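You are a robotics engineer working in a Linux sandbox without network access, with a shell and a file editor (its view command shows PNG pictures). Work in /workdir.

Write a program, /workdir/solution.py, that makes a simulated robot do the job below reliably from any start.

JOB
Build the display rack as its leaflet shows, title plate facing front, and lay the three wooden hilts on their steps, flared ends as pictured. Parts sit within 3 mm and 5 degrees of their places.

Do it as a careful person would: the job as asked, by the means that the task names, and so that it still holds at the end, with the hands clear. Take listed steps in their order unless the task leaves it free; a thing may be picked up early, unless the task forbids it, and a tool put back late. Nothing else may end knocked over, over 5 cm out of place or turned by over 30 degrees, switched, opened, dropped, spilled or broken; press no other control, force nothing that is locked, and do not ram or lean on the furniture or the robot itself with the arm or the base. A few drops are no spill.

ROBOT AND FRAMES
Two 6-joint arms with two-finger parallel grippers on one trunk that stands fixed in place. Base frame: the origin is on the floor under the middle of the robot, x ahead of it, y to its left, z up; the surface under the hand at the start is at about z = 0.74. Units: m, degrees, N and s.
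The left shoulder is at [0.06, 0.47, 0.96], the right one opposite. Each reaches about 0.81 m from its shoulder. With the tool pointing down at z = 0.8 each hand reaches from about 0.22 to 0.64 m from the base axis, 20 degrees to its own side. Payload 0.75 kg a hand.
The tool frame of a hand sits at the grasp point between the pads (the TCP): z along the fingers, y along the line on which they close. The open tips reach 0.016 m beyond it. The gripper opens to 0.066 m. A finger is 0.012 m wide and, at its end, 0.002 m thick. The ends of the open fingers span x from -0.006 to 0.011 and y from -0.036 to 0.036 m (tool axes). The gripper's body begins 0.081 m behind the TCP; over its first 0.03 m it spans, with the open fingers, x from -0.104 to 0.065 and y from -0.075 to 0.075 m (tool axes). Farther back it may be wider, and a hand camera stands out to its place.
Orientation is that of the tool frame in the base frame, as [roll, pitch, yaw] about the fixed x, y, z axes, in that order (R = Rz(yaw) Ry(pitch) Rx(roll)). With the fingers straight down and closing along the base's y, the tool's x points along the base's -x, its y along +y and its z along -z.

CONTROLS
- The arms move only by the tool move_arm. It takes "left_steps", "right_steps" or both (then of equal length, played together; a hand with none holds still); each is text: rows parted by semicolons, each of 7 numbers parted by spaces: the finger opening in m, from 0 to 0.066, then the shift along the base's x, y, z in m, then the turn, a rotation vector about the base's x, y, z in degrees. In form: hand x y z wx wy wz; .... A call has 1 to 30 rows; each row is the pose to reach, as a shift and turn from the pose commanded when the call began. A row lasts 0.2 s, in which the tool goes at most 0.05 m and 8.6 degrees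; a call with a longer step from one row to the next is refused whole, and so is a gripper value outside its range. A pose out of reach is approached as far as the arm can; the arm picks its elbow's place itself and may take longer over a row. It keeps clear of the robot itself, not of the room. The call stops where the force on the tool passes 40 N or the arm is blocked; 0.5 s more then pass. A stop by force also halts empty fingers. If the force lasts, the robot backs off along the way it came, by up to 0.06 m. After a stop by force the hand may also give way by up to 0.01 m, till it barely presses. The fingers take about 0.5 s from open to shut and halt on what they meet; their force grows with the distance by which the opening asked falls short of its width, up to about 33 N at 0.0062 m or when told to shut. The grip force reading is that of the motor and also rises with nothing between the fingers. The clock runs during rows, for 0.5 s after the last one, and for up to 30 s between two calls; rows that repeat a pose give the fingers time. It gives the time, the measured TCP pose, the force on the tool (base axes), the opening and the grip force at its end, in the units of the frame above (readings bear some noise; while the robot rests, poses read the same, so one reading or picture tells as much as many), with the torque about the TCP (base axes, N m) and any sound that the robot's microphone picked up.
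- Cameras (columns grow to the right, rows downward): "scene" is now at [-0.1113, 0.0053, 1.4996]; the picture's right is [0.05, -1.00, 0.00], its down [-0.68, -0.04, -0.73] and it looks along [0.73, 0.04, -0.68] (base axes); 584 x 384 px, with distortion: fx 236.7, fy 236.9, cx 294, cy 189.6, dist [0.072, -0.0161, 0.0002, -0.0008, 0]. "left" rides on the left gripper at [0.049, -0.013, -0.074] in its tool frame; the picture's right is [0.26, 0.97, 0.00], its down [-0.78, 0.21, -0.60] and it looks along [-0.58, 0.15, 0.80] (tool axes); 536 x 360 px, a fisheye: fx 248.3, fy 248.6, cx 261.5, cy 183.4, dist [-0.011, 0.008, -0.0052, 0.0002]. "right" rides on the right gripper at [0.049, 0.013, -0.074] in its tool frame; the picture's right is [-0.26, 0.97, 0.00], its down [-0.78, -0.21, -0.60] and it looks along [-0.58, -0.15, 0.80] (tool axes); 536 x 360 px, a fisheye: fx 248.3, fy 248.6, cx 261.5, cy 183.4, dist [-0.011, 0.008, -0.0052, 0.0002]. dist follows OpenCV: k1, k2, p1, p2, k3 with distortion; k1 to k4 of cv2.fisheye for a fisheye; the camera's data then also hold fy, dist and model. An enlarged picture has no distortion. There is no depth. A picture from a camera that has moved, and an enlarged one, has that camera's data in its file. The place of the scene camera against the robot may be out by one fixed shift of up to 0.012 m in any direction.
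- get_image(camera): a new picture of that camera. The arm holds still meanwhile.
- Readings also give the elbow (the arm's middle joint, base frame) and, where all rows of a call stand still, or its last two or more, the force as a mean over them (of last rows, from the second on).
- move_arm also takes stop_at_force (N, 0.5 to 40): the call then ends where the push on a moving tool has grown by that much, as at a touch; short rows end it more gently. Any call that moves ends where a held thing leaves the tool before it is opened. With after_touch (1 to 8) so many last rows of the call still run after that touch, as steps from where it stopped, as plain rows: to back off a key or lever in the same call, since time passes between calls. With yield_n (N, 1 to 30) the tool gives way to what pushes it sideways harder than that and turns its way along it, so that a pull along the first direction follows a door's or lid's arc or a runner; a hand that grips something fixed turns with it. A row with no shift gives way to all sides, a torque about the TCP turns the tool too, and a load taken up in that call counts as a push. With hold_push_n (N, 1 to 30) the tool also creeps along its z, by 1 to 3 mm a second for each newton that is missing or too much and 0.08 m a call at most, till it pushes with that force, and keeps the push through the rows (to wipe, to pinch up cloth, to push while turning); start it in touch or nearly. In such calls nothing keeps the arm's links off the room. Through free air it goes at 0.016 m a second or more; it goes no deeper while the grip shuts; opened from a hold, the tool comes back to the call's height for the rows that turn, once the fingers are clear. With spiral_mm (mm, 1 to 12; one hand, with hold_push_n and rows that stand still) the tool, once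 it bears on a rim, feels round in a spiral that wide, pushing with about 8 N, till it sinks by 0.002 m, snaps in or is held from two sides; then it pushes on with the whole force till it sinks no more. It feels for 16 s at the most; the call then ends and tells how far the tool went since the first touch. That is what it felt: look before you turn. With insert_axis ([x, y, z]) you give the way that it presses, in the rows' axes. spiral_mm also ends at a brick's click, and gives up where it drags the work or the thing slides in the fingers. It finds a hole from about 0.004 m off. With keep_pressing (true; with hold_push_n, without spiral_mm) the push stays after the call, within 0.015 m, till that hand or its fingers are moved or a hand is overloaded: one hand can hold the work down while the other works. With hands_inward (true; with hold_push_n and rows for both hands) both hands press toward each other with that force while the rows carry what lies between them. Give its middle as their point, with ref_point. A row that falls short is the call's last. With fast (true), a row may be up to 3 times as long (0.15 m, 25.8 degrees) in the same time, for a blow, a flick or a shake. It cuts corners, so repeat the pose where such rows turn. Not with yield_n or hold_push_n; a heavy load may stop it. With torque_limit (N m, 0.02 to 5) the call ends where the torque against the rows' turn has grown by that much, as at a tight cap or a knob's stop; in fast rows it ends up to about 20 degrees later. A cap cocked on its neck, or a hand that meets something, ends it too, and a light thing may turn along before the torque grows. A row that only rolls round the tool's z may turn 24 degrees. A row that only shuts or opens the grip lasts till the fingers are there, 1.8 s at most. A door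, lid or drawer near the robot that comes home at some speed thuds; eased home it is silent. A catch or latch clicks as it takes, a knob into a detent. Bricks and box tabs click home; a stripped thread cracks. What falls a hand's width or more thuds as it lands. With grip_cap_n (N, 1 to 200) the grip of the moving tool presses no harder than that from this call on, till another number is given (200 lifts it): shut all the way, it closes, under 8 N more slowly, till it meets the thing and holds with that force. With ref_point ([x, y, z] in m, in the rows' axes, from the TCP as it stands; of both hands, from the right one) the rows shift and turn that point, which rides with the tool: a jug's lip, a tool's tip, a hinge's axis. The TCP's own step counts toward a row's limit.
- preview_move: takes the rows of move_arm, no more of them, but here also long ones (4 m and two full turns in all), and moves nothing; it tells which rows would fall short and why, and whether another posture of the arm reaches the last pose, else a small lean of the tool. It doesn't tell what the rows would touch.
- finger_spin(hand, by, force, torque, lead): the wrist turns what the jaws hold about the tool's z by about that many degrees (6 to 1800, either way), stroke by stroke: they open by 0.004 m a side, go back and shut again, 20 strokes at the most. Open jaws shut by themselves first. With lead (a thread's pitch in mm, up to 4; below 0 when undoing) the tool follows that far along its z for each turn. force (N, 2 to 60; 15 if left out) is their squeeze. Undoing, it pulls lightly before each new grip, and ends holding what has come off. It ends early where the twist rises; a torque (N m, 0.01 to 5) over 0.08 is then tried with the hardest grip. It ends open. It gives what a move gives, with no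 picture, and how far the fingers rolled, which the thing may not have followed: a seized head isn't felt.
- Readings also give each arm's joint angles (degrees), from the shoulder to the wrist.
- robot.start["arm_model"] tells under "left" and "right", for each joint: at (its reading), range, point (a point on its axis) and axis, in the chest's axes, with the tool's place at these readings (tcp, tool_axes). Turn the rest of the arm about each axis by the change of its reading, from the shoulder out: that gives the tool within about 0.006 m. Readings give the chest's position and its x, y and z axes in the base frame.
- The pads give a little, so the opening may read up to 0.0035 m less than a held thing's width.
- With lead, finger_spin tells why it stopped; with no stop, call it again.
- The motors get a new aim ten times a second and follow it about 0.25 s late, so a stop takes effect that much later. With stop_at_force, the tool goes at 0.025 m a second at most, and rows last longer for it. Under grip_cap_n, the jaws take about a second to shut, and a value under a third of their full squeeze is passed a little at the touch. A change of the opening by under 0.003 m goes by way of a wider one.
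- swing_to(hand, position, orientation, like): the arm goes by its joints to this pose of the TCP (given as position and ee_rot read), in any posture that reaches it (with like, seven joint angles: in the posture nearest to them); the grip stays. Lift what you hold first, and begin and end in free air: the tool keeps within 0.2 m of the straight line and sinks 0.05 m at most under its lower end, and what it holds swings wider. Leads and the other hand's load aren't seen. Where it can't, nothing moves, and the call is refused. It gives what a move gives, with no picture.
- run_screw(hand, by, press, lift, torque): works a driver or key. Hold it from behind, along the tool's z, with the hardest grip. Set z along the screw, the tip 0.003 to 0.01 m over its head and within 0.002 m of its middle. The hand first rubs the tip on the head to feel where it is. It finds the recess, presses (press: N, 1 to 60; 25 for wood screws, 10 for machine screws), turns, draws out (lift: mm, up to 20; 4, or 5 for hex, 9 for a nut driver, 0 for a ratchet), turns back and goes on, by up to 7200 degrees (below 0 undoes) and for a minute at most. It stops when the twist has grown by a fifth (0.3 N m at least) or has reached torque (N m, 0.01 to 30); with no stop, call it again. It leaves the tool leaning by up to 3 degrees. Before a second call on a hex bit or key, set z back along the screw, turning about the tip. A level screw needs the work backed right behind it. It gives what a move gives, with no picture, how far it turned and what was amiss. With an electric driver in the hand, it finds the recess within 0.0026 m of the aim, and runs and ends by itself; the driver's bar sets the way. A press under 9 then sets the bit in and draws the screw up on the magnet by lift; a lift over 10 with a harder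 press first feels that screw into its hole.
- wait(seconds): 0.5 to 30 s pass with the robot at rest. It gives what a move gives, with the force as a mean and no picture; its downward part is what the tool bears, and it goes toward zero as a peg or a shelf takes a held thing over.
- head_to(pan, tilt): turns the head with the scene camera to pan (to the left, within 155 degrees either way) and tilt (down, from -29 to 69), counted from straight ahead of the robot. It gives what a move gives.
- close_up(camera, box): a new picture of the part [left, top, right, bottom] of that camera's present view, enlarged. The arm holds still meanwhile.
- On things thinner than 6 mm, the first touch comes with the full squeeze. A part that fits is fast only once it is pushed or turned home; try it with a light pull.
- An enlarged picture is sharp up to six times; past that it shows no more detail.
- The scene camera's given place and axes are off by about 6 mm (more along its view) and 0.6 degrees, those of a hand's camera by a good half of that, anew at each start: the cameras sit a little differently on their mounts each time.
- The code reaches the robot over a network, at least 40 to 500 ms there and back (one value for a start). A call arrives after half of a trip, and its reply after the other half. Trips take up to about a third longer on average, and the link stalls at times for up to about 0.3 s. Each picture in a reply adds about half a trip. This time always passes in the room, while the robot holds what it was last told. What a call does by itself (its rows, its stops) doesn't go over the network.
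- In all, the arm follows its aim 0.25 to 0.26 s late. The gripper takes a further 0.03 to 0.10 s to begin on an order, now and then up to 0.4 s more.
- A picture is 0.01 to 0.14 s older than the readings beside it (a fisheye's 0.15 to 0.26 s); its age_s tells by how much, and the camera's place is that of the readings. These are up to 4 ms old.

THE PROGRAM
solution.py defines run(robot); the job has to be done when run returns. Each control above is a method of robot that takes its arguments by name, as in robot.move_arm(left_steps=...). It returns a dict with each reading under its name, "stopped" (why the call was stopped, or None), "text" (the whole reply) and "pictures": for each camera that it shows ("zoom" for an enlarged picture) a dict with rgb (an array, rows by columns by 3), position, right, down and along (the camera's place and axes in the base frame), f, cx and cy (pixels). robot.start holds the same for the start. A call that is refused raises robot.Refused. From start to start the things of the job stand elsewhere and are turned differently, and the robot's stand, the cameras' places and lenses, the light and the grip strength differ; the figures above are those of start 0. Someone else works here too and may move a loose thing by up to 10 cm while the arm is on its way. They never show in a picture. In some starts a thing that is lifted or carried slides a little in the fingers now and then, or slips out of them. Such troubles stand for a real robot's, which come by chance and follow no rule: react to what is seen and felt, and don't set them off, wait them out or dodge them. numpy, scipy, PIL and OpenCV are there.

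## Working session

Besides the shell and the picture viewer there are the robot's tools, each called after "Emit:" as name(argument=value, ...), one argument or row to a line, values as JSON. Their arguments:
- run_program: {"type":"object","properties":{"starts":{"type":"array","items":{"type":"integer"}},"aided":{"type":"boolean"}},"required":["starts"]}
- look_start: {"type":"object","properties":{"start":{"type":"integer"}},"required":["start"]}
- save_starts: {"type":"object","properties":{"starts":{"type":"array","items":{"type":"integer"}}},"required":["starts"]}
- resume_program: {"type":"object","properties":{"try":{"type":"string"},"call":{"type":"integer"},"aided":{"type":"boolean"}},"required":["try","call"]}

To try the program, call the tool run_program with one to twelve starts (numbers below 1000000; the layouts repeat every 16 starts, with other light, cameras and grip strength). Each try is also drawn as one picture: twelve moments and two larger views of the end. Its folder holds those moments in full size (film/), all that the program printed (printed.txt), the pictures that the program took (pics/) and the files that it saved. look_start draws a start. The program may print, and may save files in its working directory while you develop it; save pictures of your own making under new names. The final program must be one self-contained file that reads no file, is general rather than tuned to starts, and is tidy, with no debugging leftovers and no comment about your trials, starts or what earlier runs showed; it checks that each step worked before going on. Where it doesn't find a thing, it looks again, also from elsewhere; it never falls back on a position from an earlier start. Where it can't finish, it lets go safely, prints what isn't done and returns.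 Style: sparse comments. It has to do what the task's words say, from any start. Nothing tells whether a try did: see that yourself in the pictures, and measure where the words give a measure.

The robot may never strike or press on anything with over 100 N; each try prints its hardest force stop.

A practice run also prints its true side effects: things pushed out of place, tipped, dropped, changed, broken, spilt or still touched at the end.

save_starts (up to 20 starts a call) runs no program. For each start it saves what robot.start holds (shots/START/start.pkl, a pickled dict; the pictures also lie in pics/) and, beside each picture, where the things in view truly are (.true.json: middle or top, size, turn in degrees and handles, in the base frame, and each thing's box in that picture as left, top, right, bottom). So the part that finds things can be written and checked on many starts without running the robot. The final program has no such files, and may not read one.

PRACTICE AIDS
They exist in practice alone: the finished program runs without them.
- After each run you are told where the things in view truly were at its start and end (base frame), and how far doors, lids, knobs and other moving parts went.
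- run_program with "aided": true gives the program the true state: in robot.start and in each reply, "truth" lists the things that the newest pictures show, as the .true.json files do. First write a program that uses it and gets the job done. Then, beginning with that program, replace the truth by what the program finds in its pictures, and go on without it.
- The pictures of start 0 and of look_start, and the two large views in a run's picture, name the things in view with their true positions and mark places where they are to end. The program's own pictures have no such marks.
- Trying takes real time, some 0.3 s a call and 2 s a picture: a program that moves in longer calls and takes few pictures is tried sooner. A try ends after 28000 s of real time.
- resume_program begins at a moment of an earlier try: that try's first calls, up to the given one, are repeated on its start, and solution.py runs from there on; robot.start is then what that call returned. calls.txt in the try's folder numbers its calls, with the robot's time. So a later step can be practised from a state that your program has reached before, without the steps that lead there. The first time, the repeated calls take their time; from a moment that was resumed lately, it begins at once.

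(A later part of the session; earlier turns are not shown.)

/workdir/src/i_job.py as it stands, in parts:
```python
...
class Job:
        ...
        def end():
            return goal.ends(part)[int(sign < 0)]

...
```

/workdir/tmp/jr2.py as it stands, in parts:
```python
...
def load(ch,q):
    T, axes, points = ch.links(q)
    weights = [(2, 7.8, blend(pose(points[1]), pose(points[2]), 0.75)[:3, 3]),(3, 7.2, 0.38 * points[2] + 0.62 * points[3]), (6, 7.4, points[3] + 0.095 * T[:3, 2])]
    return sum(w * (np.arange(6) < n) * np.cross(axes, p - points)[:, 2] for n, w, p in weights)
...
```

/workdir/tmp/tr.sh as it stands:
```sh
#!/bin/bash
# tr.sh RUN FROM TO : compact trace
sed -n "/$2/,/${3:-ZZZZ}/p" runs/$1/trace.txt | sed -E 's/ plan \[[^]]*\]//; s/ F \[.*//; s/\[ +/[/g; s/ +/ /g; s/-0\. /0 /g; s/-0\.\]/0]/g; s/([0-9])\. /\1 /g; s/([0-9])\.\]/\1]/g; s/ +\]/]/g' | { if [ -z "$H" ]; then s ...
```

```bash
cd /workdir; F='s/ cam \[[^]]*\]//; s/ q[0-9./ ]+\|/ |/'; W=200 tmp/tr.sh 027_start53 '===== cream hilt' 'ZZZ' | sed -E "$F"; W=200 tmp/tr.sh 027_start47 '===== red hilt' '===== brown' | sed -E "$F"
```

```text
===== cream hilt 870
-- state 870 cream hilt t=1801
 look 872 r | cream hilt m0.64 0.64/129 [-0.3 1.1 -0.1 -0.1 0.4 -0.9]
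 look 874 r | cream hilt m0.69 0.69/145 [0 0.2 -0.2 0.1 -0.1 0]
 close_on 874 right cream hilt tilt 15 az 94 camz -0.9 at [0 -6 -5] w 33 centre [-46.6 -310 22.8]
 closed 878 width 28.7 off [-0.85 -0.15 0.13 0.14 0.27 0.15]
 look 881 r | cream hilt m0.50 0.59/149 [-0.2 -0.4 0 0.1 -0.1 0.1]
-- state 881 cream hilt t=1822
 set_in 881 cream hilt right tilt 15 az 90 camz -0.9 [42 34 85 18 49 122]
 look 885 r | cream hilt m0.65 0.60/152 0.68/121 0.71/79 [0.2 0.1 0.3 0.2 0 -0.1]
 look 889 r | cream hilt m0.68 0.62/151 0.68/112 0.77/78 [-0.1 0 0.1 0 0 0]
 PUSH 890 h -6.0->-6.7 aim [0 0 0] err [0 -0.3 0] rot [0.3 -0.3 0]
 look 893 r | cream hilt m0.67 0.63/151 0.67/111 0.76/79 [0 0.2 0.1 0 0 0]
 PUSH 894 h -6.0->-8.4 aim [0 0 0] err [-0.6 -1.7 0] rot [0.1 0.1 0]
 look 897 r | cream hilt m0.65 0.61/150 0.62/111 0.76/79 [0 0 0.1 0 0 0]
 PUSH 898 h -6.0->-6.4 aim [0 0 0] err [-1.4 -0.3 0] rot [-0.1 0.1 -0.1]
 look 901 r | cream hilt m0.68 0.62/150 0.69/110 0.76/79 [0 0.1 0 -0.1 0 0]
 PUSH 902 h -9.5->-8.8 aim [0 0 0] err [-0.6 1.2 0] rot [-0.1 0 -0.1]
 look 908 r | cream hilt m0.67 0.66/122 0.64/139 0.74/107 [-0.1 -0.2 -0.5 0.2 0.2 -0.5]
 result [-0.63 1.72 -0.05 0.1 0.48 0.04] merit 0.67
-- state 908 cream hilt t=1862
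 look 910 r | cream hilt m0.65 0.65/127 [0.1 -0.3 -0.4 -0.5 0 0]
 look 912 r | cream hilt m0.68 0.68/144 [0.1 0.2 -0.1 0.1 0 0]
 close_on 912 right cream hilt tilt 15 az 92 camz -0.9 at [0 -6 -5] w 33 centre [-37 2.3 74.3]
 closed 916 width 28.6 off [-0.39 1.87 0.46 0.11 -0.09 0.28]
 look 919 r | cream hilt m0.64 0.60/151 0.65/110 0.72/78 [-0.1 0.3 -0.7 0.3 0 0.1]
-- state 919 cream hilt t=1879
 set_in 919 cream hilt right tilt 15 az 90 camz -0.9 [42 34 85 17 49 123]
 look 923 r | cream hilt m0.67 0.59/151 0.74/118 0.72/77 [0 0.2 -0.2 -0.1 -0.1 0]
 look 927 r | cream hilt m0.67 0.61/152 0.68/113 0.76/79 [0 0 0 0 0 0]
 PUSH 928 h -6.0->-7.0 aim [0 0 0] err [-1.6 -0.1 0] rot [-0.3 0.4 -0.2]
 look 931 r | cream hilt m0.67 0.60/152 0.71/111 0.74/78 [0 -0.1 0.1 0 0.1 0]
 PUSH 932 h -9.5->-9.0 aim [0 0 0] err [-1.4 0.8 0] rot [-0.2 0.3 -0.2]
 look 938 r | cream hilt m0.67 0.65/124 0.63/135 0.75/113 [1 -0.1 -0.6 0.3 0.2 0.4]
 result [-0.36 1.39 -0.14 0.1 -0.02 0.07] merit 0.67
===== red hilt 938
-- state 938 red hilt t=1910
 look 940 r | red hilt m0.63 0.63/133 [-0.6 0.7 -0.8 -0.1 0.3 -1.3]
 look 942 r | red hilt m0.46 0.63/157 [0.1 0.2 -0.3 0.3 -0.2 0]
 close_on 942 right red hilt tilt 30 az 92 camz -1.0 at [0 -5 -6] w 33 centre [28 -309.1 22.6]
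 closed 946 width 28.8 off [-0.33 1.15 -0.11 0.39 0.09 0.08]
 look 949 r | red hilt m0.46 0.68/138 [-0.1 -0.3 0.2 -0.6 0 0]
-- state 949 red hilt t=1932
 set_in 949 red hilt right tilt 31 az 90 camz -1.0 [33 35 82 37 48 103]
 look 953 r | red hilt m0.71 0.65/138 0.75/94 0.75/69 [0.1 0.2 0.2 0.3 0 0]
 look 957 r | red hilt m0.64 0.63/138 0.69/89 0.72/72 [-0.1 -0.1 0.1 0 -0.1 0.1]
 PUSH 958 h -6.0->-5.9 aim [0 0 0] err [-1.7 1.1 0] rot [0.5 0 0]
 look 961 r | red hilt m0.62 0.62/136 0.68/88 0.73/72 [0.1 0.3 0 0 0 0]
 PUSH 962 h -6.0->-7.8 aim [0 0 0] err [-2.1 0.3 0] rot [0.1 0 0.1]
 look 965 r | red hilt m0.61 0.61/136 0.72/88 0.67/73 [-0.1 0.4 0 0 0 0]
 PUSH 966 h -6.0->-6.7 aim [0 0 0] err [-2.1 0.8 0] rot [-0.2 0.2 0]
 look 969 r | red hilt m0.61 0.58/136 0.69/87 0.72/74 [0 0.1 0.2 0.1 0 0]
 PUSH 970 h -6.0->-7.6 aim [0 0 0] err [-2.3 0.3 0] rot [0 0.3 0.3]
 look 973 r | red hilt m0.61 0.61/136 0.69/88 0.67/74 [0 0.5 -0.2 0.1 0 0]
 PUSH 974 h -6.0->-4.9 aim [0 0 0] err [0.4 0.4 0] rot [0 0.2 0.7]
 look 977 r | red hilt m0.63 0.60/136 0.68/86 0.70/75 [-0.1 0 0.2 0 0 0.1]
 PUSH 978 h -6.0->-7.7 aim [0 0 0] err [-0.2 -1 0] rot [-0.1 0.4 0.4]
 look 981 r | red hilt m0.62 0.62/136 0.68/88 0.74/74 [0 0.3 -0.1 0.1 0 0]
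 PUSH 982 h -6.0->-6.1 aim [0 0 0] err [0.7 -0.6 0] rot [0.1 0.4 0.5]
 look 985 r | red hilt m0.61 0.57/137 0.69/87 0.73/74 [-0.1 -0.3 0.1 0.1 0 0.1]
 PUSH 986 h -9.5->-9.5 aim [0 0 0] err [0.2 -0.6 0] rot [0.5 0.1 0.4]
 look 992 r | red hilt m0.68 0.63/143 0.72/125 0.71/105 [-0.7 0 -0.3 -0.3 -0.4 0]
 result [-0.47 -0.29 -0.47 0.13 0.11 0.01] merit 0.68
===== brown hilt 992
 search 992 brown hilt
 hunt 11.3s []
 hunt 37.9s [('brown hilt', 0.7, [-138, -328, 28], 91)]
-- state 1000 brown hilt t=2011
 look 1002 r | brown hilt m0.56 0.56/139 [1.3 -1.4 -3.1 0.4 1.7 -3.7]
 hunt 0.2s []
 look 1004 r | brown hilt m0.47 0.47/149 [0.1 0.2 -0.1 0.1 -0.3 0]
 close_on 1004 right brown hilt tilt 48 az -70 camz -1.0 at [4 0 -7] w 33 centre [-135.6 -330.3 26.3]
 closed 1008 width 29.0 off [-0.38 -0.64 -0.67 -0.36 -0.04 0.2]
 look 1011 r | brown hilt m0.65 0.65/133 [1.1 -0.1 -0.8 -0.1 1.4 0.1]
-- state 1011 brown hilt t=2060
 set_in 1011 brown hilt right tilt 44 az 90 camz -1.0 [27 39 75 52 52 90]
 look 1016 r | brown hilt m0.67 0.62/136 0.77/68 0.68/64 [0 -2.1 0.9 -2.7 0.1 0]
 shifted in hand m0.67 [0 -2.1 0.9 -2.7 0.1 0]
 look 1020 r | brown hilt m0.68 0.60/136 0.77/68 0.74/62 [0.2 0 0 0.2 -0.1 0]
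 PUSH 1021 h -6.0->-6.0 aim [0 0 0] err [0.6 -0.8 0] rot [0.4 0.2 -0.3]
 look 1024 r | brown hilt m0.68 0.62/136 0.74/68 0.73/64 [0 0.1 0 -0.1 0 0]
 PUSH 1025 h -6.0->-8.9 aim [0 0 0] err [-0.1 -2.1 0] rot [0.3 0.4 -0.3]
 look 1028 r | brown hilt m0.66 0.59/136 0.72/65 0.73/64 [-0.1 -0.3 0 0 0 0]
 PUSH 1029 h -6.0->-9.5 aim [0 0 0] err [0 -1.7 0] rot [0.4 0.3 -0.4]
 look 1032 r | brown hilt m0.66 0.59/136 0.74/65 0.72/64 [0 0.1 0 -0.1 0 0]
 PUSH 1033 h -6.0->-8.6 aim [0 0 0] err [-1.8 0 0] rot [-0.2 0.9 -0.6]
 look 1036 r | brown hilt m0.63 0.54/136 0.72/66 0.72/64 [0 -0.1 0 0 0.1 0]
 PUSH 1037 h -9.5->-8.1 aim [0 0 0] err [-0.8 1.2 0] rot [-0.1 0.6 -0.5]
 look 1043 r | brown hilt m0.68 0.61/166 0.74/117 0.70/100 [0.8 -1.4 -0.5 0.1 0.6 0]
 result [0.06 1.68 -0.47 0.04 0.65 0.12] merit 0.68
-- state 1043 brown hilt t=2119
 look 1045 r | brown hilt m0.67 0.67/142 [0.4 3.5 -0.2 1.9 -0.3 3.6]
 look 1048 r | brown hilt m0.55 0.55/151 [0.4 -0.1 -0.3 -0.7 0 0]
 close_on 1048 right brown hilt tilt 46 az 87 camz -1.0 at [0 -4 -7] w 33 centre [64.2 2.3 137.7]
 closed 1052 width 29.2 off [-0.42 1.26 -0.62 0.14 -0.09 0.23]
 look 1055 r | brown hilt m0.62 0.57/134 0.69/65 0.65/60 [-0.2 -3 -0.7 -0.9 -0.3 0.1]
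 shifted in hand m0.62 [-0.2 -3 -0.7 -0.9 -0.3 0.1]
-- state 1055 brown hilt t=2140
 set_in 1055 brown hilt right tilt 46 az 90 camz -1.0 [26 39 75 55 53 87]
 look 1059 r | brown hilt m0.68 0.61/134 0.77/69 0.71/67 [-0.1 -0.2 0 0 0.1 0]
 look 1063 r | brown hilt m0.66 0.56/135 0.78/68 0.71/64 [0.1 0.2 0 0.2 -0.1 0]
 PUSH 1064 h -6.0->-5.5 aim [0 0 0] err [-1 0.4 0] rot [-0.1 0.6 0]
 look 1067 r | brown hilt m0.60 0.59/134 0.57/68 0.67/65 [0.1 0.1 0 0.1 -0.1 0]
 PUSH 1068 h -9.5->-8.7 aim [0 0 0] err [-0.8 0.7 0] rot [-0.1 0.8 -0.1]
 look 1074 r | brown hilt m0.69 0.63/161 0.75/112 0.72/100 [0.9 -0.6 -0.1 0.1 0.1 0]
 result [0.11 0.8 -0.33 0.01 0.78 -0.01] merit 0.69
===== red hilt 793
-- state 793 red hilt t=1534
 look 795 r | red hilt m0.70 0.70/130 [1 5 0.4 2.1 0 5.5]
 look 797 r | red hilt m0.59 0.59/154 [-1.1 -1 -0.3 -0.4 0.2 0]
 close_on 797 right red hilt tilt 32 az 81 camz -1.0 at [0 -5 -6] w 33 centre [28.6 -310 25.6]
 closed 801 width 28.8 off [0.62 2.19 -0.03 0.02 0.04 0.38]
 look 804 r | red hilt m0.64 0.73/137 [0.3 -2 -0.6 -1.5 -0.4 -0.2]
 shifted in hand m0.64 [0.3 -2 -0.6 -1.5 -0.4 -0.2]
-- state 804 red hilt t=1554
 set_in 804 red hilt right tilt 35 az 67 camz -0.9 [41 50 55 21 46 117]
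 look 808 r | red hilt m0.62 0.55/137 0.72/85 0.63/61 [0.3 0.6 0.1 0.2 0 -0.2]
 look 812 r | red hilt m0.61 0.66/137 0.70/77 0.64/63 [-0.2 -0.7 0 -0.3 0.1 0.1]
 PUSH 813 h -6.0->-7.2 aim [0 0 0] err [-0.5 -0.4 0] rot [-0.2 -0.3 0]
 look 816 r | red hilt m0.60 0.68/131 0.68/78 0.65/58 [0 -0.4 0.1 -0.2 0 0.1]
 PUSH 817 h -6.0->-8.1 aim [0 0 0] err [0.1 -0.5 0] rot [-0.4 -0.2 0]
 look 820 r | red hilt m0.61 0.70/131 0.67/77 0.66/57 [0 -0.1 0.1 0 0 0]
 PUSH 821 h -6.0->-8.0 aim [0 0 0] err [0.3 -1.2 0] rot [-0.6 -0.1 0.2]
 look 824 r | red hilt m0.60 0.68/131 0.70/77 0.68/57 [0 0 0 0.1 0 0]
 PUSH 825 h -6.0->-6.0 aim [0 0 0] err [1.3 -0.8 0] rot [-0.6 -0.1 0.3]
 look 828 r | red hilt m0.60 0.69/131 0.66/77 0.69/57 [0 0.1 0 0.1 0 0]
 PUSH 829 h -6.0->-6.2 aim [0 0 0] err [1.9 -0.9 0] rot [-0.5 -0.1 0.2]
 look 832 r | red hilt m0.59 0.69/131 0.68/77 0.71/58 [0 0.1 0 0 0 0]
 PUSH 833 h -6.0->-6.7 aim [0 0 0] err [0.7 0.8 0] rot [-0.6 0 -0.2]
 look 836 r | red hilt m0.59 0.68/131 0.67/77 0.70/59 [0 0 0 0 0 0]
 PUSH 837 h -9.5->-8.6 aim [0 0 0] err [0.5 1.2 0] rot [-0.3 -0.2 -0.3]
 look 843 r | red hilt m0.71 0.73/140 0.64/80 0.75/93 [-0.5 -0.3 -0.7 0.3 0.4 0]
 result [-0.07 2 0.04 -0.03 -0.24 0.14] merit 0.71
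-- state 843 red hilt t=1616
 look 848 l | red hilt m0.70 0.70/112 [0.2 -0.8 -0.3 -0.6 0 2.1]
 look 851 l | red hilt m0.65 0.65/134 [-0.1 0.5 -0.1 -0.1 0 0]
 close_on 851 left red hilt tilt 35 az -63 camz -1.0 at [1 -5 0] w 33 centre [13.7 2.6 104.2]
 closed 855 width 28.8 off [1.24 0.49 -0.73 0.15 -0.15 -0.21]
 look 858 l | red hilt m0.63 0.70/135 0.76/87 0.72/112 [0.1 1.3 -0.7 0.6 0 -0.2]
-- state 858 red hilt t=1648
 set_in 858 red hilt left tilt 34 az -66 camz -1.0 [42 46 64 16 39 113]
 look 862 l | red hilt m0.64 0.63/135 0.73/88 0.71/109 [-0.1 -0.1 0.2 0.1 -0.1 0.1]
 PUSH 863 h -6.0->-6.9 aim [0 0 0] err [0.4 1.6 0] rot [0.4 0.2 0.1]
 look 866 l | red hilt m0.62 0.64/135 0.71/88 0.73/109 [0 -0.2 -0.1 0 0 0]
 PUSH 867 h -9.5->-7.8 aim [0 0 0] err [2.2 1.2 0] rot [0.3 0 0.2]
 look 873 l | red hilt m0.69 0.67/119 0.70/95 0.69/132 [-2.3 -1.6 1.1 -0.4 -0.1 0]
 result [-0.2 0.03 -0.35 -0.16 0.01 0.11] merit 0.69
===== brown hilt 873
```

```bash
cd /workdir; ls runs/027_start43 | grep -v '^o_' ; cat runs/027_start43/printed.txt; ls runs/027_start43/film | head -20; cat > tmp/e2.py <<'E'
import pickle,numpy as np,sys
np.set_printoptions(precision=1,suppress=True)
for s in (43,47,53,60):
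    E=pickle.load(open('runs/027_start%d/end.pkl'%s,'rb'))
    print(s,[(n,(c*1000).round(1).tolist()) for n,c,T in E if n in('rail','upright','title plate') or 'hilt' in n])
E
./py tmp/e2.py
```

```text
calls.txt
end.pkl
film
film.png
log.pkl
pics
printed.txt
solution.py
states.pkl
trace.txt
right peg: the peg wasn't caught
right peg: the peg wasn't caught
title plate: the title plate slipped out
cream hilt: the right arm was stopped: stopped in row 5 (right hand): the held thing left the tool; the commanded pose is now the measured one
The rack is built.
R upR: s 1/1 | L upR: 1/1 | rail: 1/1 s 1/1 N | R peg: H T H T PUT H s 1/1 | L peg: SEARCH 1/1 | R3: 1/1 | R2: s 1/1 | R1: 1/1 | L3: s 1/2 | L2: 1/1 | L1: H H H H s 1/2 | title plate: T SEARCH 1/1 | cream hilt: T SEARCH 0/0 | red hilt: 0/0 | brown hilt: 0/0
calls 898 sim 1636 real 3534 cpu 644
00_0s.png
01_69s.png
02_115s.png
03_192s.png
04_269s.png
05_377s.png
06_527s.png
07_737s.png
08_971s.png
09_1208s.png
10_1417s.png
11_1636s.png
43 [('upright', [13.4, -70.6, 56.5]), ('red hilt', [13.6, -1.2, 104.2]), ('brown hilt', [63.6, 0.4, 134.3]), ('upright', [13.6, 69.5, 56.2]), ('rail', [60.1, -0.8, 64.9]), ('title plate', [-83.1, -1.2, 25.8]), ('cream hilt', [-36.7, -1.1, 74.6])]
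47 [('title plate', [-82.9, -0.5, 25.9]), ('rail', [60.2, -1.4, 64.7]), ('upright', [13.7, 70.2, 56.5]), ('brown hilt', [63.6, 0.4, 134.2]), ('red hilt', [13.5, 0.2, 104.1]), ('upright', [13.5, -70.0, 56.9]), ('cream hilt', [-36.7, 0.8, 74.5])]
53 [('title plate', [-83.1, 0.8, 26.1]), ('rail', [59.7, -1.0, 64.9]), ('upright', [13.3, -69.8, 56.3]), ('upright', [13.3, 70.7, 56.0]), ('red hilt', [13.1, -0.0, 104.1]), ('cream hilt', [-36.8, 1.7, 74.3]), ('brown hilt', [63.6, 1.1, 134.3])]
60 [('title plate', [-83.0, 0.9, 26.0]), ('upright', [13.5, 70.3, 56.3]), ('upright', [12.6, -70.3, 56.5]), ('red hilt', [13.0, -0.5, 104.4]), ('brown hilt', [63.2, 0.9, 134.3]), ('cream hilt', [-36.9, -1.0, 74.4]), ('rail', [59.9, -1.4, 64.7])]
```

```bash
cd /workdir; cat src/a_geom.py src/b_vision.py
```

```text
import contextlib
import copy
import functools
import itertools

import cv2
import numpy as np
from scipy.spatial import ConvexHull
from scipy.spatial.transform import Rotation

MM = 0.001
EX, EY, EZ = np.eye(3)


# ---------------------------------------------------------------- poses

def unit(v):
    v = np.asarray(v, float)
    return v / np.maximum(np.linalg.norm(v, axis=-1, keepdims=True), 1e-12)


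def rotv(v):
    return cv2.Rodrigues(np.asarray(v, float))[0]


def rot(axis, degrees):
    return rotv(unit(axis) * np.radians(degrees))


def logr(R):
    return Rotation.from_matrix(R).as_rotvec()


def angle(R):
    return np.degrees(np.arccos(np.clip((np.trace(R[:3, :3]) - 1) / 2, -1, 1)))


def between(a, b):
    return np.degrees(np.arccos(np.clip(unit(a) @ unit(b), -1, 1)))


def align(a, b):
    c = np.cross(a, b)
    return rot(c, between(a, b)) if np.linalg.norm(c) > 1e-9 else np.eye(3)


def pose(p=(0, 0, 0), R=None):
    T = np.eye(4)
    T[:3, 3] = p
    if R is not None:
        T[:3, :3] = R
    return T


def at(x, y, z, yaw=0):
    return pose(np.array([x, y, z]) * MM, rot(EZ, yaw))


def inv(T):
    return pose(-T[:3, :3].T @ T[:3, 3], T[:3, :3].T)


def apply(T, P):
    return np.asarray(P) @ T[:3, :3].T + T[:3, 3]


def shifted(T, d):
    return pose(T[:3, 3] + d, T[:3, :3])


def nudge(T, d):
    return T @ pose(d[:3], rotv(d[3:]))


def offset(A, B):
    D = inv(A) @ B
    return np.r_[D[:3, 3], logr(D[:3, :3])]


def gap(A, B):
    return np.linalg.norm(A[:3, 3] - B[:3, 3]), angle(A[:3, :3].T @ B[:3, :3])


def blend(A, B, s):
    return pose(A[:3, 3] + s * (B[:3, 3] - A[:3, 3]), rotv(s * logr(B[:3, :3] @ A[:3, :3].T)) @ A[:3, :3])


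def spread(mm, degrees):
    return np.r_[np.broadcast_to(mm, 3) * MM, np.radians(np.broadcast_to(degrees, 3))]


# ---------------------------------------------------------------- shapes

class Convex:
    def __init__(self, points):
        hull = ConvexHull(points)
        self.points = np.asarray(points)[hull.vertices]
        planes = np.unique(np.round(hull.equations, 6), axis=0)
        self.n, self.d = planes[:, :3], planes[:, 3]
        self.centre = (self.points.min(0) + self.points.max(0)) / 2
        self.radius = np.linalg.norm(self.points - self.centre, axis=1).max()
        pitch = max(2.5 * MM, self.radius / 14)
        normals = hull.equations[:, :3]
        self.ridges = [(*hull.points[np.intersect1d(hull.simplices[i], hull.simplices[j])], normals[i], normals[j])
                       for i, near in enumerate(hull.neighbors) for j in near if i < j and normals[i] @ normals[j] < 0.999]
        skin = np.vstack([np.linspace(a, b, 2 + int(np.linalg.norm(a - b) / pitch)) for a, b, _, _ in self.ridges])
        self.skin = np.unique(np.round(skin, 5), axis=0)

    def moved(self, T):
        other = copy.copy(self)
        other.n = self.n @ T[:3, :3].T
        other.d = self.d - other.n @ T[:3, 3]
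        other.centre, other.skin = apply(T, self.centre), apply(T, self.skin)
        return other

    def distance(self, P):
        return (P @ self.n.T + self.d).max(-1)

    def blocks(self, eye, P, grow):
        ray = P - eye
        s = np.clip(ray @ (self.centre - eye) / (ray * ray).sum(1), 0, 1)
        near = np.linalg.norm(eye + s[:, None] * ray - self.centre, axis=1) < self.radius + 2 * abs(grow)
        if near.any():
            rate = ray[near] @ self.n.T
            rate[np.abs(rate) < 1e-12] = 1e-12
            t = (grow - self.d - self.n @ eye) / rate
            enter = np.where(rate < 0, t, 0).max(1)
            leave = np.where(rate > 0, t, 1).min(1)
            near[near] = np.maximum(enter, 0) < np.minimum(leave, 1)
        return near


class Shape:
    """Edges to look for and convex solids that hide them. Built in mm, kept in m."""

    def __init__(self, tone=0):
        self.tone = tone
        self.rows, self.cones, self.solids, self.groups = [], [], [], 0
        self._table = None

    def edge(self, a, b, n1, n2, bevel=0.0, weight=1.0, sign=0, outline=False, same=False):
        self.groups += not same
        self.rows.append(np.r_[np.multiply(a, MM), np.multiply(b, MM), n1, n2, bevel * MM, weight, sign,
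                               outline, self.groups])
        return self

    @property
    def table(self):
        if self._table is None:
            self._table = np.array(self.rows).reshape(-1, 17)
        return self._table

    @property
    def points(self):
        return np.vstack([s.points for s in self.solids])

    def solid(self, points):
        self.solids.append(Convex(np.asarray(points, float) * MM))
        return self

    def block(self, x, y, z):
        return self.solid(list(itertools.product(x, y, z)))

    def faceted(self, points, bevel):
        for a, b, n1, n2 in self.solid(points).solids[-1].ridges:
            self.edge(a / MM, b / MM, n1, n2, bevel)
        return self

    def box(self, x, y, z, bevel=0.0, foot=0.0, weight=1.0):
        ends = (x, y, z)
        for k in range(3):
            i, j = (k + 1) % 3, (k + 2) % 3
            for a, b in itertools.product((0, 1), (0, 1)):
                p = np.zeros((2, 3))
                p[:, k], p[:, i], p[:, j] = ends[k], ends[i][a], ends[j][b]
                w = foot if p[:, 2].max() == z[0] else 1
                if w:
                    self.edge(*p, np.eye(3)[i] * (2 * a - 1), np.eye(3)[j] * (2 * b - 1), bevel, w * weight)
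        return self.block(x, y, z)

    def slab(self, outline, half, bevel=0.0, skip=()):
        """An anticlockwise outline in x, z drawn out along y."""
        p = np.array(outline, float)
        side = unit(np.roll(p, -1, 0) - p)
        normal = np.c_[side[:, 1], np.zeros(len(p)), -side[:, 0]]
        for i in range(len(p)):
            j = (i + 1) % len(p)
            if i not in skip:
                for s in (-1, 1):
                    self.edge([p[i, 0], s * half, p[i, 1]], [p[j, 0], s * half, p[j, 1]], normal[i], s * EY, bevel)
            convex = side[i, 0] * side[j, 1] - side[i, 1] * side[j, 0] > 0
            if convex or not (i in skip or j in skip):
                self.edge([p[j, 0], -half, p[j, 1]], [p[j, 0], half, p[j, 1]], normal[i], normal[j],
                          bevel * convex, 1 if convex else 0.5)
        return self

    def rim(self, corners, normal, weight=1.0, sign=0, curved=False):
        """The mouth of a hole; sign 1 says that the hole is the darker side."""
        c = np.array(corners, float)
        for i, (a, b) in enumerate(zip(c, np.roll(c, -1, 0))):
            inward = unit(np.cross(normal, b - a))
            inward *= np.sign(inward @ (c.mean(0) - a))
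            self.edge(a, b, normal, inward, -1, weight, sign, same=curved and i % 4 > 0)
        return self

    def slot(self, x, y, z, length, width, sign=1):
        return self.rim([[x + i * length / 2, y + j * width / 2, z]
                         for i, j in ((-1, -1), (1, -1), (1, 1), (-1, 1))], EZ, sign=sign)

    def bore(self, x, y, z, radius, up=1):
        a = np.arange(16) * np.pi / 8
        r = radius * 1.013
        return self.rim(np.c_[x + r * np.cos(a), y + r * np.sin(a), np.full(16, z)], up * EZ, sign=1, curved=True)

    def turned(self, profile, x=0.0, y=0.0, creases=(), body=None, outline=True):
        """A profile of (z, radius) points turned about an axis along z."""
        p = np.array(profile, float)
        side = unit(np.diff(p, axis=0))
        normal = np.c_[-side[:, 1], side[:, 0]]
        a = np.arange(25) * np.pi / 12
        ring = np.c_[np.cos(a), np.sin(a), np.zeros(25)]
        centre = np.array([x, y, 0.0])
        for i in range(len(p) - 1) if outline else ():
            if abs(side[i, 0]) > 0.3:
                self.groups += 2
                self.cones.append((centre * MM, p[i] * MM, p[i + 1] * MM, normal[i], self.groups))
            if i and side[i - 1, 0] * side[i, 1] - side[i - 1, 1] * side[i, 0] < -0.3 or i in creases:
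                c = centre + p[i, 0] * EZ + ring * p[i, 1] * 1.006
                for k in range(24):
                    out = unit(ring[k] + ring[k + 1])
                    self.edge(c[k], c[k + 1], *(n[0] * EZ + n[1] * out for n in normal[i - 1:i + 1]),
                              outline=i not in creases, same=k % 6 > 0)
        for piece in body or [profile]:
            self.solid([centre + z * EZ + r * e for z, r in piece for e in ring[:24:2]])
        return self

    def edges(self, eye):
        """Rows of a, b, outward, weight, sign, group of the edges that face the eye."""
        e = self.table
        a, b, n1, n2 = e[:, 0:3], e[:, 3:6], e[:, 6:9], e[:, 9:12]
        bevel, weight, sign, outline, group = e[:, 12:].T
        sight = unit(eye - (a + b) / 2)
        f1, f2 = (n1 * sight).sum(1), (n2 * sight).sum(1)
        hole = bevel < 0
        contour = ~hole & (np.minimum(f1, f2) < 0.04)
        keep = np.where(hole, f1 > 0.12, (np.maximum(f1, f2) > 0.05) & (contour | (outline == 0)))
        mid = unit(n1 + n2)
        across = unit(np.cross(b - a, sight))
        across *= np.sign((across * mid).sum(1))[:, None]
        out = np.where(contour[:, None], across, mid)
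        move = np.maximum(bevel, 0)[:, None] * (out - mid / np.maximum((mid * n1).sum(1), 0.3)[:, None])
        out = np.where(hole[:, None], -n2, out)
        sign = np.where(contour, self.tone, sign)
        weight = weight * np.where(contour | hole, 1, 0.6)
        rows = [np.c_[a + move, b + move, out, weight, sign, group][keep]]
        for centre, p, q, n, group in self.cones:
            v = eye - centre
            c = (n[1] * p[1] + n[0] * (p[0] - v[2])) / (n[1] * np.hypot(v[0], v[1]) + 1e-12)
            for k in (0, 1) if abs(c) < 0.97 else ():
                phi = np.arctan2(v[1], v[0]) + (2 * k - 1) * np.arccos(c)
                d = np.array([np.cos(phi), np.sin(phi), 0])
                rows.append(np.r_[centre + p[0] * EZ + p[1] * d, centre + q[0] * EZ + q[1] * d,
                                  n[0] * EZ + n[1] * d, 1, self.tone, group - k][None])
        return np.vstack(rows)


class Obstacles:
    def __init__(self, solids):
        self.solids = solids
        self.n = np.vstack([s.n for s in solids])
        self.d = np.concatenate([s.d for s in solids])
        self.first = np.cumsum([0] + [len(s.d) for s in solids[:-1]])

    def clearance(self, placed, enough=30 * MM, floor=-1.0):
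        """The least distance to shapes at poses, or about so; gives up below the floor."""
        for T, shape in placed:
            for solid in shape.solids:
                rough = np.maximum.reduceat(self.n @ apply(T, solid.centre) + self.d, self.first) - solid.radius
                near = np.flatnonzero(rough < enough)
                mine = solid.moved(T) if len(near) else None
                for i in near[np.argsort(rough[near])]:
                    other = self.solids[i]
                    if mine.distance(other.centre) - other.radius < enough:
                        enough = min(enough, other.distance(mine.skin).min(), mine.distance(other.skin).min())
                        if enough < floor:
                            return enough
        return enough


def solids_of(placed):
    return [solid.moved(T) for T, shape in placed for solid in shape.solids]


def carried(sigma, X):
    """The covariance of a pose at X in a frame whose own pose has that spread."""
    A = np.kron(np.eye(2), X[:3, :3].T)
    A[:3, 3:] = X[:3, :3].T @ np.cross(np.eye(3), X[:3, 3]).T
    return A @ np.diag(np.square(sigma)) @ A.T


# ---------------------------------------------------------------- model-based vision

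class Frame:
    """A pose under a parent frame, with a prior for fitting and an optional shape."""

    def __init__(self, T=None, parent=None, shape=None, name="", grow=-0.4 * MM):
        self.T = np.eye(4) if T is None else T
        self.parent, self.shape, self.name, self.grow = parent, shape, name, grow
        self.mean, self.root, self.cov = self.T, np.eye(6) * 1e3, np.eye(6) * 1e-6

    @property
    def world(self):
        return self.T if self.parent is None else self.parent.world @ self.T

    def under(self, other):
        return self is other or (self.parent is not None and self.parent.under(other))

    def attach(self, parent):
        self.T = self.world if parent is None else inv(parent.world) @ self.world
        self.parent = parent

    def expect(self, sigma, T=None):
        if T is not None:
            self.T = T
        self.mean = self.T
        self.cov = np.diag(np.square(sigma)) if np.ndim(sigma) == 1 else sigma
        self.root = np.linalg.cholesky(np.linalg.inv(self.cov)).T
        return self


class View:
    def __init__(self, picture, frame):
        self.frame = frame
        self.f = np.array([picture["f"], picture.get("fy", picture["f"])], float)
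        self.c = np.array([picture["cx"], picture["cy"]], float)
        self.model = picture.get("model", "pinhole")
        self.k = np.array(picture.get("dist", np.zeros(5)), float)
        self.rgb = np.asarray(picture["rgb"])
        self.size = np.array(self.rgb.shape[1::-1])
        self.image = cv2.GaussianBlur(self.rgb.astype(np.float32), (0, 0), 0.7)
        self.blurred = {0: self.image}
        self.bystanders = []

    def smooth(self, sigma):
        if sigma not in self.blurred:
            self.blurred[sigma] = cv2.GaussianBlur(self.image, (0, 0), sigma)
        return self.blurred[sigma]

    def pixels(self, P):
        k = self.k
        if self.model == "fisheye":
            r = np.maximum(np.hypot(P[..., 0], P[..., 1]), 1e-12)
            t = np.minimum(np.arctan2(r, P[..., 2]), 1.7)
            s = t * t
            return P[..., :2] * (t * (1 + s * (k[0] + s * (k[1] + s * (k[2] + s * k[3])))) / r)[..., None] * self.f + self.c
        p = P[..., :2] / np.maximum(P[..., 2:], 1e-4)
        if self.model != "pinhole":
            x, y = p[..., 0], p[..., 1]
            s = np.minimum(x * x + y * y, 3)
            p = p * (1 + s * (k[0] + s * k[1]))[..., None] + np.stack(
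                [2 * k[2] * x * y + k[3] * (s + 2 * x * x), k[2] * (s + 2 * y * y) + 2 * k[3] * x * y], -1)
        return p * self.f + self.c

    def project(self, P):
        return self.pixels(apply(inv(self.frame.world), P))

    def rays(self, uv):
        """World directions of pixels."""
        p = ((np.asarray(uv, float).reshape(-1, 2) - self.c) / self.f)
        if self.model == "fisheye":
            r = np.maximum(np.linalg.norm(p, axis=1), 1e-9)
            t = r.copy()
            for _ in range(5):
                t = r / (1 + t * t * np.polyval(self.k[3::-1], t * t))
            d = np.c_[p * (np.sin(t) / r)[:, None], np.cos(t)]
        else:
            q = cv2.undistortPoints(p[:, None], np.eye(3), self.k)[:, 0]
            d = unit(np.c_[q, np.ones(len(q))])
        return d @ self.frame.world[:3, :3].T

    def on_plane(self, uv, z):
        eye, d = self.frame.world[:3, 3], self.rays(uv)
        return eye + d * ((z - eye[2]) / np.minimum(d[:, 2], -1e-3))[:, None]

    def inside(self, uv, margin=4):
        ok = ((uv > margin) & (uv < self.size - 1 - margin)).all(-1)
        if self.model == "fisheye":
            ok &= np.linalg.norm((uv - self.c) / self.f, axis=-1) < 1.0
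        return ok

    def box(self, point):
        """The part of the picture round a point that bears the greatest enlargement."""
        tile = self.size / 5.5
        corner = np.clip(self.project(point) - tile / 2, 0, self.size - tile)
        return np.r_[corner, corner + tile].astype(int).tolist()

    def derivative(self, P):
        return np.stack([self.pixels(P + e * 1e-5) - self.pixels(P - e * 1e-5) for e in np.eye(3)], -1) / 2e-5


def hidden(eye, P, things):
    out = np.zeros(len(P), bool)
    for thing in things:
        back = inv(thing.world)
        e, Q = apply(back, eye), apply(back, P)
        for solid in thing.shape.solids:
            out |= solid.blocks(e, Q, thing.grow)
    return out


def lookup(image, uv):
    flat = np.clip(uv, -5, 5000).astype(np.float32).reshape(-1, 2)
    pad = -len(flat) % 1024
    flat = np.vstack([flat, np.zeros((pad, 2), np.float32)]).reshape(-1, 1024, 2)
    values = cv2.remap(image, flat, None, cv2.INTER_LINEAR, borderMode=cv2.BORDER_REPLICATE)
    return values.reshape((-1,) + image.shape[2:])[:uv.size // 2].reshape(uv.shape[:-1] + image.shape[2:])


class Marks:
    """Points along the visible edges of one thing in one view."""

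    def __init__(self, view, thing, blockers, spacing=5.0):
        self.view, self.thing = view, thing
        eye = view.frame.world[:3, 3]
        e = thing.shape.edges(apply(inv(thing.world), eye))
        T = inv(view.frame.world) @ thing.world
        a, b = apply(T, e[:, 0:3]), apply(T, e[:, 3:6])
        length = np.arccos(np.clip((unit(a) * unit(b)).sum(1), -1, 1)) * view.f[0]
        count = np.clip(np.round(length / spacing), length > 1.2, 80).astype(int)
        i = np.repeat(np.arange(len(e)), count)
        s = (np.arange(len(i)) - np.repeat(np.cumsum(count) - count, count) + 0.5) / count[i]
        ra, rb = np.linalg.norm(a, axis=1)[i], np.linalg.norm(b, axis=1)[i]
        s = s * ra / (s * ra + (1 - s) * rb)
        P = e[i, 0:3] + s[:, None] * (e[i, 3:6] - e[i, 0:3])
        Q = apply(T, P)
        ok = view.inside(view.pixels(Q)) & (Q[:, 2] > 0.01)
        if ok.any():
            ok[ok] = ~hidden(eye, apply(thing.world, P[ok]), blockers + view.bystanders)
        self.index, self.share, self.P, e, Q = i[ok], s[ok], P[ok], e[i[ok]], Q[ok]
        D = view.derivative(Q) @ T[:3, :3]
        along = unit(np.einsum("nij,nj->ni", D, e[:, 3:6] - e[:, 0:3]))
        normal = np.c_[-along[:, 1], along[:, 0]]
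        self.normal = normal * np.where(np.einsum("ni,nij,nj->n", normal, D, e[:, 6:9]) < 0, -1, 1)[:, None]
        self.uv = view.pixels(Q)
        self.weight, self.sign, self.group = e[:, 9], e[:, 10], e[:, 11].astype(int)
        self.scale = view.f[0] / np.linalg.norm(Q, axis=1)

    def __len__(self):
        return len(self.P)

    def linear(self, free):
        """How far each point has gone along its normal, and the derivative by the free frames."""
        camera = self.view.frame.world
        X = apply(self.thing.world, self.P)
        Q = apply(inv(camera), X)
        g = np.einsum("ni,nij->nj", self.normal, self.view.derivative(Q)) @ camera[:3, :3].T
        J = np.zeros((len(X), 6 * len(free)))
        for k, frame in enumerate(free):
            s = int(self.thing.under(frame)) - int(self.view.frame.under(frame))
            if s:
                W = frame.world
                h = g @ W[:3, :3]
                J[:, 6 * k:6 * k + 6] = s * np.c_[h, np.cross(apply(inv(W), X), h)]
        return ((self.view.pixels(Q) - self.uv) * self.normal).sum(1), J

    def contrast(self, reach, blur=0):
        """Edge strength along each normal at whole pixels, and its gain for the brightness there."""
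        s = np.arange(-reach - 1, reach + 2)
        along = np.c_[self.normal[:, 1], -self.normal[:, 0]]
        uv = self.uv[:, None] + s[None, :, None] * self.normal[:, None]
        image = self.view.smooth(blur)
        lines = [lookup(image, uv + t * along[:, None]) for t in (-1.5, 0, 1.5)]
        mean = sum(lines) / 3
        step = (mean[:, 2:] - mean[:, :-2]) / 2
        strength = np.sqrt((step ** 2).mean(-1))
        skew = np.sqrt((((lines[2] - lines[0])[:, 1:-1] / 3) ** 2).mean(-1))
        strength = strength * (strength ** 2 / (strength ** 2 + 3 * skew ** 2 + 1e-6))
        wrong = self.sign[:, None] * step.sum(-1) < 0
        gain = 8 / np.sqrt(mean[:, 1:-1].mean(-1) + 12)
        return np.where(wrong, 0.25, 1) * strength * self.view.inside(uv[:, 1:-1], 1), gain

    def find_edges(self, reach):
        c, gain = self.contrast(reach)
        left, mid, right = c[:, :-2], c[:, 1:-1], c[:, 2:]
        level = mid * gain[:, 1:-1]
        peak = np.where((mid > left) & (mid >= right) & (level > 0.9), level, 0)
        place = np.arange(1 - reach, reach) + 0.5 * (left - right) / np.minimum(left - 2 * mid + right, -1e-6)
        best = np.argsort(-peak, 1)[:, :4]
        self.found, self.strength = np.take_along_axis(place, best, 1), np.take_along_axis(peak, best, 1)

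    def match(self, moved, tolerance):
        """Residual and weight of the likeliest edge for each point."""
        r = self.found - moved[:, None]
        tolerance = tolerance + 0.08 * MM * self.scale[:, None]
        trust = self.strength ** 2 / (self.strength ** 2 + 9)
        fit = np.maximum(1 - (r / (2.2 * tolerance)) ** 2, 0) ** 2
        best = np.argmax(fit * trust * self.strength ** 0.3, 1)[:, None]
        self.residual, self.support = (np.take_along_axis(v, best, 1)[:, 0] for v in (r, fit * trust))
        crowd = np.bincount(self.group, self.support)[self.group]
        variance = 0.5 ** 2 + crowd * (0.15 ** 2 + (0.1 * MM * self.scale) ** 2)
        return self.residual, self.support * self.weight / variance


class Fit:
    """Moves the free frames until the edges of the things lie on the edges in the views."""

    def __init__(self, views, things, blockers, free):
        self.views, self.things, self.blockers, self.free = views, things, blockers, free
        self.marks = []

    def mark(self, spacing):
        marks = (Marks(v, t, self.blockers, spacing) for v in self.views for t in self.things
                 if any(t.under(f) != v.frame.under(f) for f in self.free))
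        self.marks = [m for m in marks if len(m)]
        return bool(self.marks)

    def prior(self):
        n = len(self.free)
        H, g = np.zeros((6 * n, 6 * n)), np.zeros(6 * n)
        for k, frame in enumerate(self.free):
            part = slice(6 * k, 6 * k + 6)
            H[part, part] = frame.root.T @ frame.root
            g[part] = H[part, part] @ offset(frame.T, frame.mean)
        return H, g

    def step(self, d):
        for k, frame in enumerate(self.free):
            frame.T = nudge(frame.T, d[6 * k:6 * k + 6])

    def search(self, rounds=3, count=1500):
        """Random search within the priors, on edge strength that sharpens from round to round."""
        rng = np.random.default_rng(0)
        H, g = self.prior()
        root = np.linalg.cholesky(np.linalg.inv(H))
        for stage in range(rounds):
            if not self.mark(9.0):
                return self
            J = np.vstack([m.linear(self.free)[1] for m in self.marks])
            wander = np.percentile(np.linalg.norm(J @ root, axis=1), 80)
            reach = int(np.clip(3 * wander, 6, 90))
            profile = np.vstack([np.multiply(*m.contrast(reach, 1.0 if wander < 8 else 2.0)) for m in self.marks])
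            weight = np.concatenate([m.weight / np.sqrt(len(m) + 20) for m in self.marks])
            if len(J) > 500:
                some = rng.choice(len(J), 500, replace=False)
                J, profile, weight = J[some], profile[some], weight[some]
            profile = (profile / (profile + 3)).astype(np.float32)
            weight = weight / weight.sum()
            H, g = self.prior()
            centre = np.linalg.solve(H, g)
            seeds, width = np.zeros((1, len(H))), 1.0
            for _ in range(5):
                blur = max(0.8, 0.22 * wander * width)
                soft = cv2.GaussianBlur(profile, (2 * int(3 * blur) + 1, 1), blur)
                soft = np.pad(soft - soft.mean(1, keepdims=True), ((0, 0), (1, 1)))
                d = seeds[rng.integers(len(seeds), size=count)] + width * rng.standard_normal((count, len(H))) @ root.T
                d[:len(seeds)] = seeds
                column = np.clip(np.rint(d @ J.T).astype(int) + reach + 1, 0, 2 * reach + 2)
                score = soft[np.arange(len(J)), column] @ weight
                score -= 0.002 * np.einsum("ni,ij,nj->n", d - centre, H, d - centre) / len(self.free)
                seeds, width = d[np.argsort(-score)[:20]], width * 0.55
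            self.step(seeds[0])
            root = root * 0.4
        return self

    def refine(self, tolerances=(3.0, 1.5, 0.9)):
        H = self.prior()[0]
        for tolerance in tolerances:
            if not self.mark(5.0):
                break
            for m in self.marks:
                m.find_edges(int(3 * tolerance + 4))
            for _ in range(4):
                H, g = self.prior()
                for m in self.marks:
                    moved, J = m.linear(self.free)
                    r, w = m.match(moved, tolerance)
                    H += J.T @ (J * w[:, None])
                    g += J.T @ (r * w)
                self.step(np.linalg.solve(H, g))
        self.cov = np.linalg.inv(H)
        for k, frame in enumerate(self.free):
            frame.cov = self.cov[6 * k:6 * k + 6, 6 * k:6 * k + 6]
        return self

    def quality(self, *things, view=None):
        """The share of the edge points that found their edge, and their number."""
        marks = [m for m in self.marks if (not things or m.thing in things) and view in (None, m.view)]
        total = sum(m.weight.sum() for m in marks)
        return sum((m.support * m.weight).sum() for m in marks) / (total + 1e-9), sum(map(len, marks))


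def camera_pose(picture):
    R = np.array([picture[k] for k in ("right", "down", "along")], float).T
    u, _, v = np.linalg.svd(R)
    return pose(picture["position"], u @ v)
```

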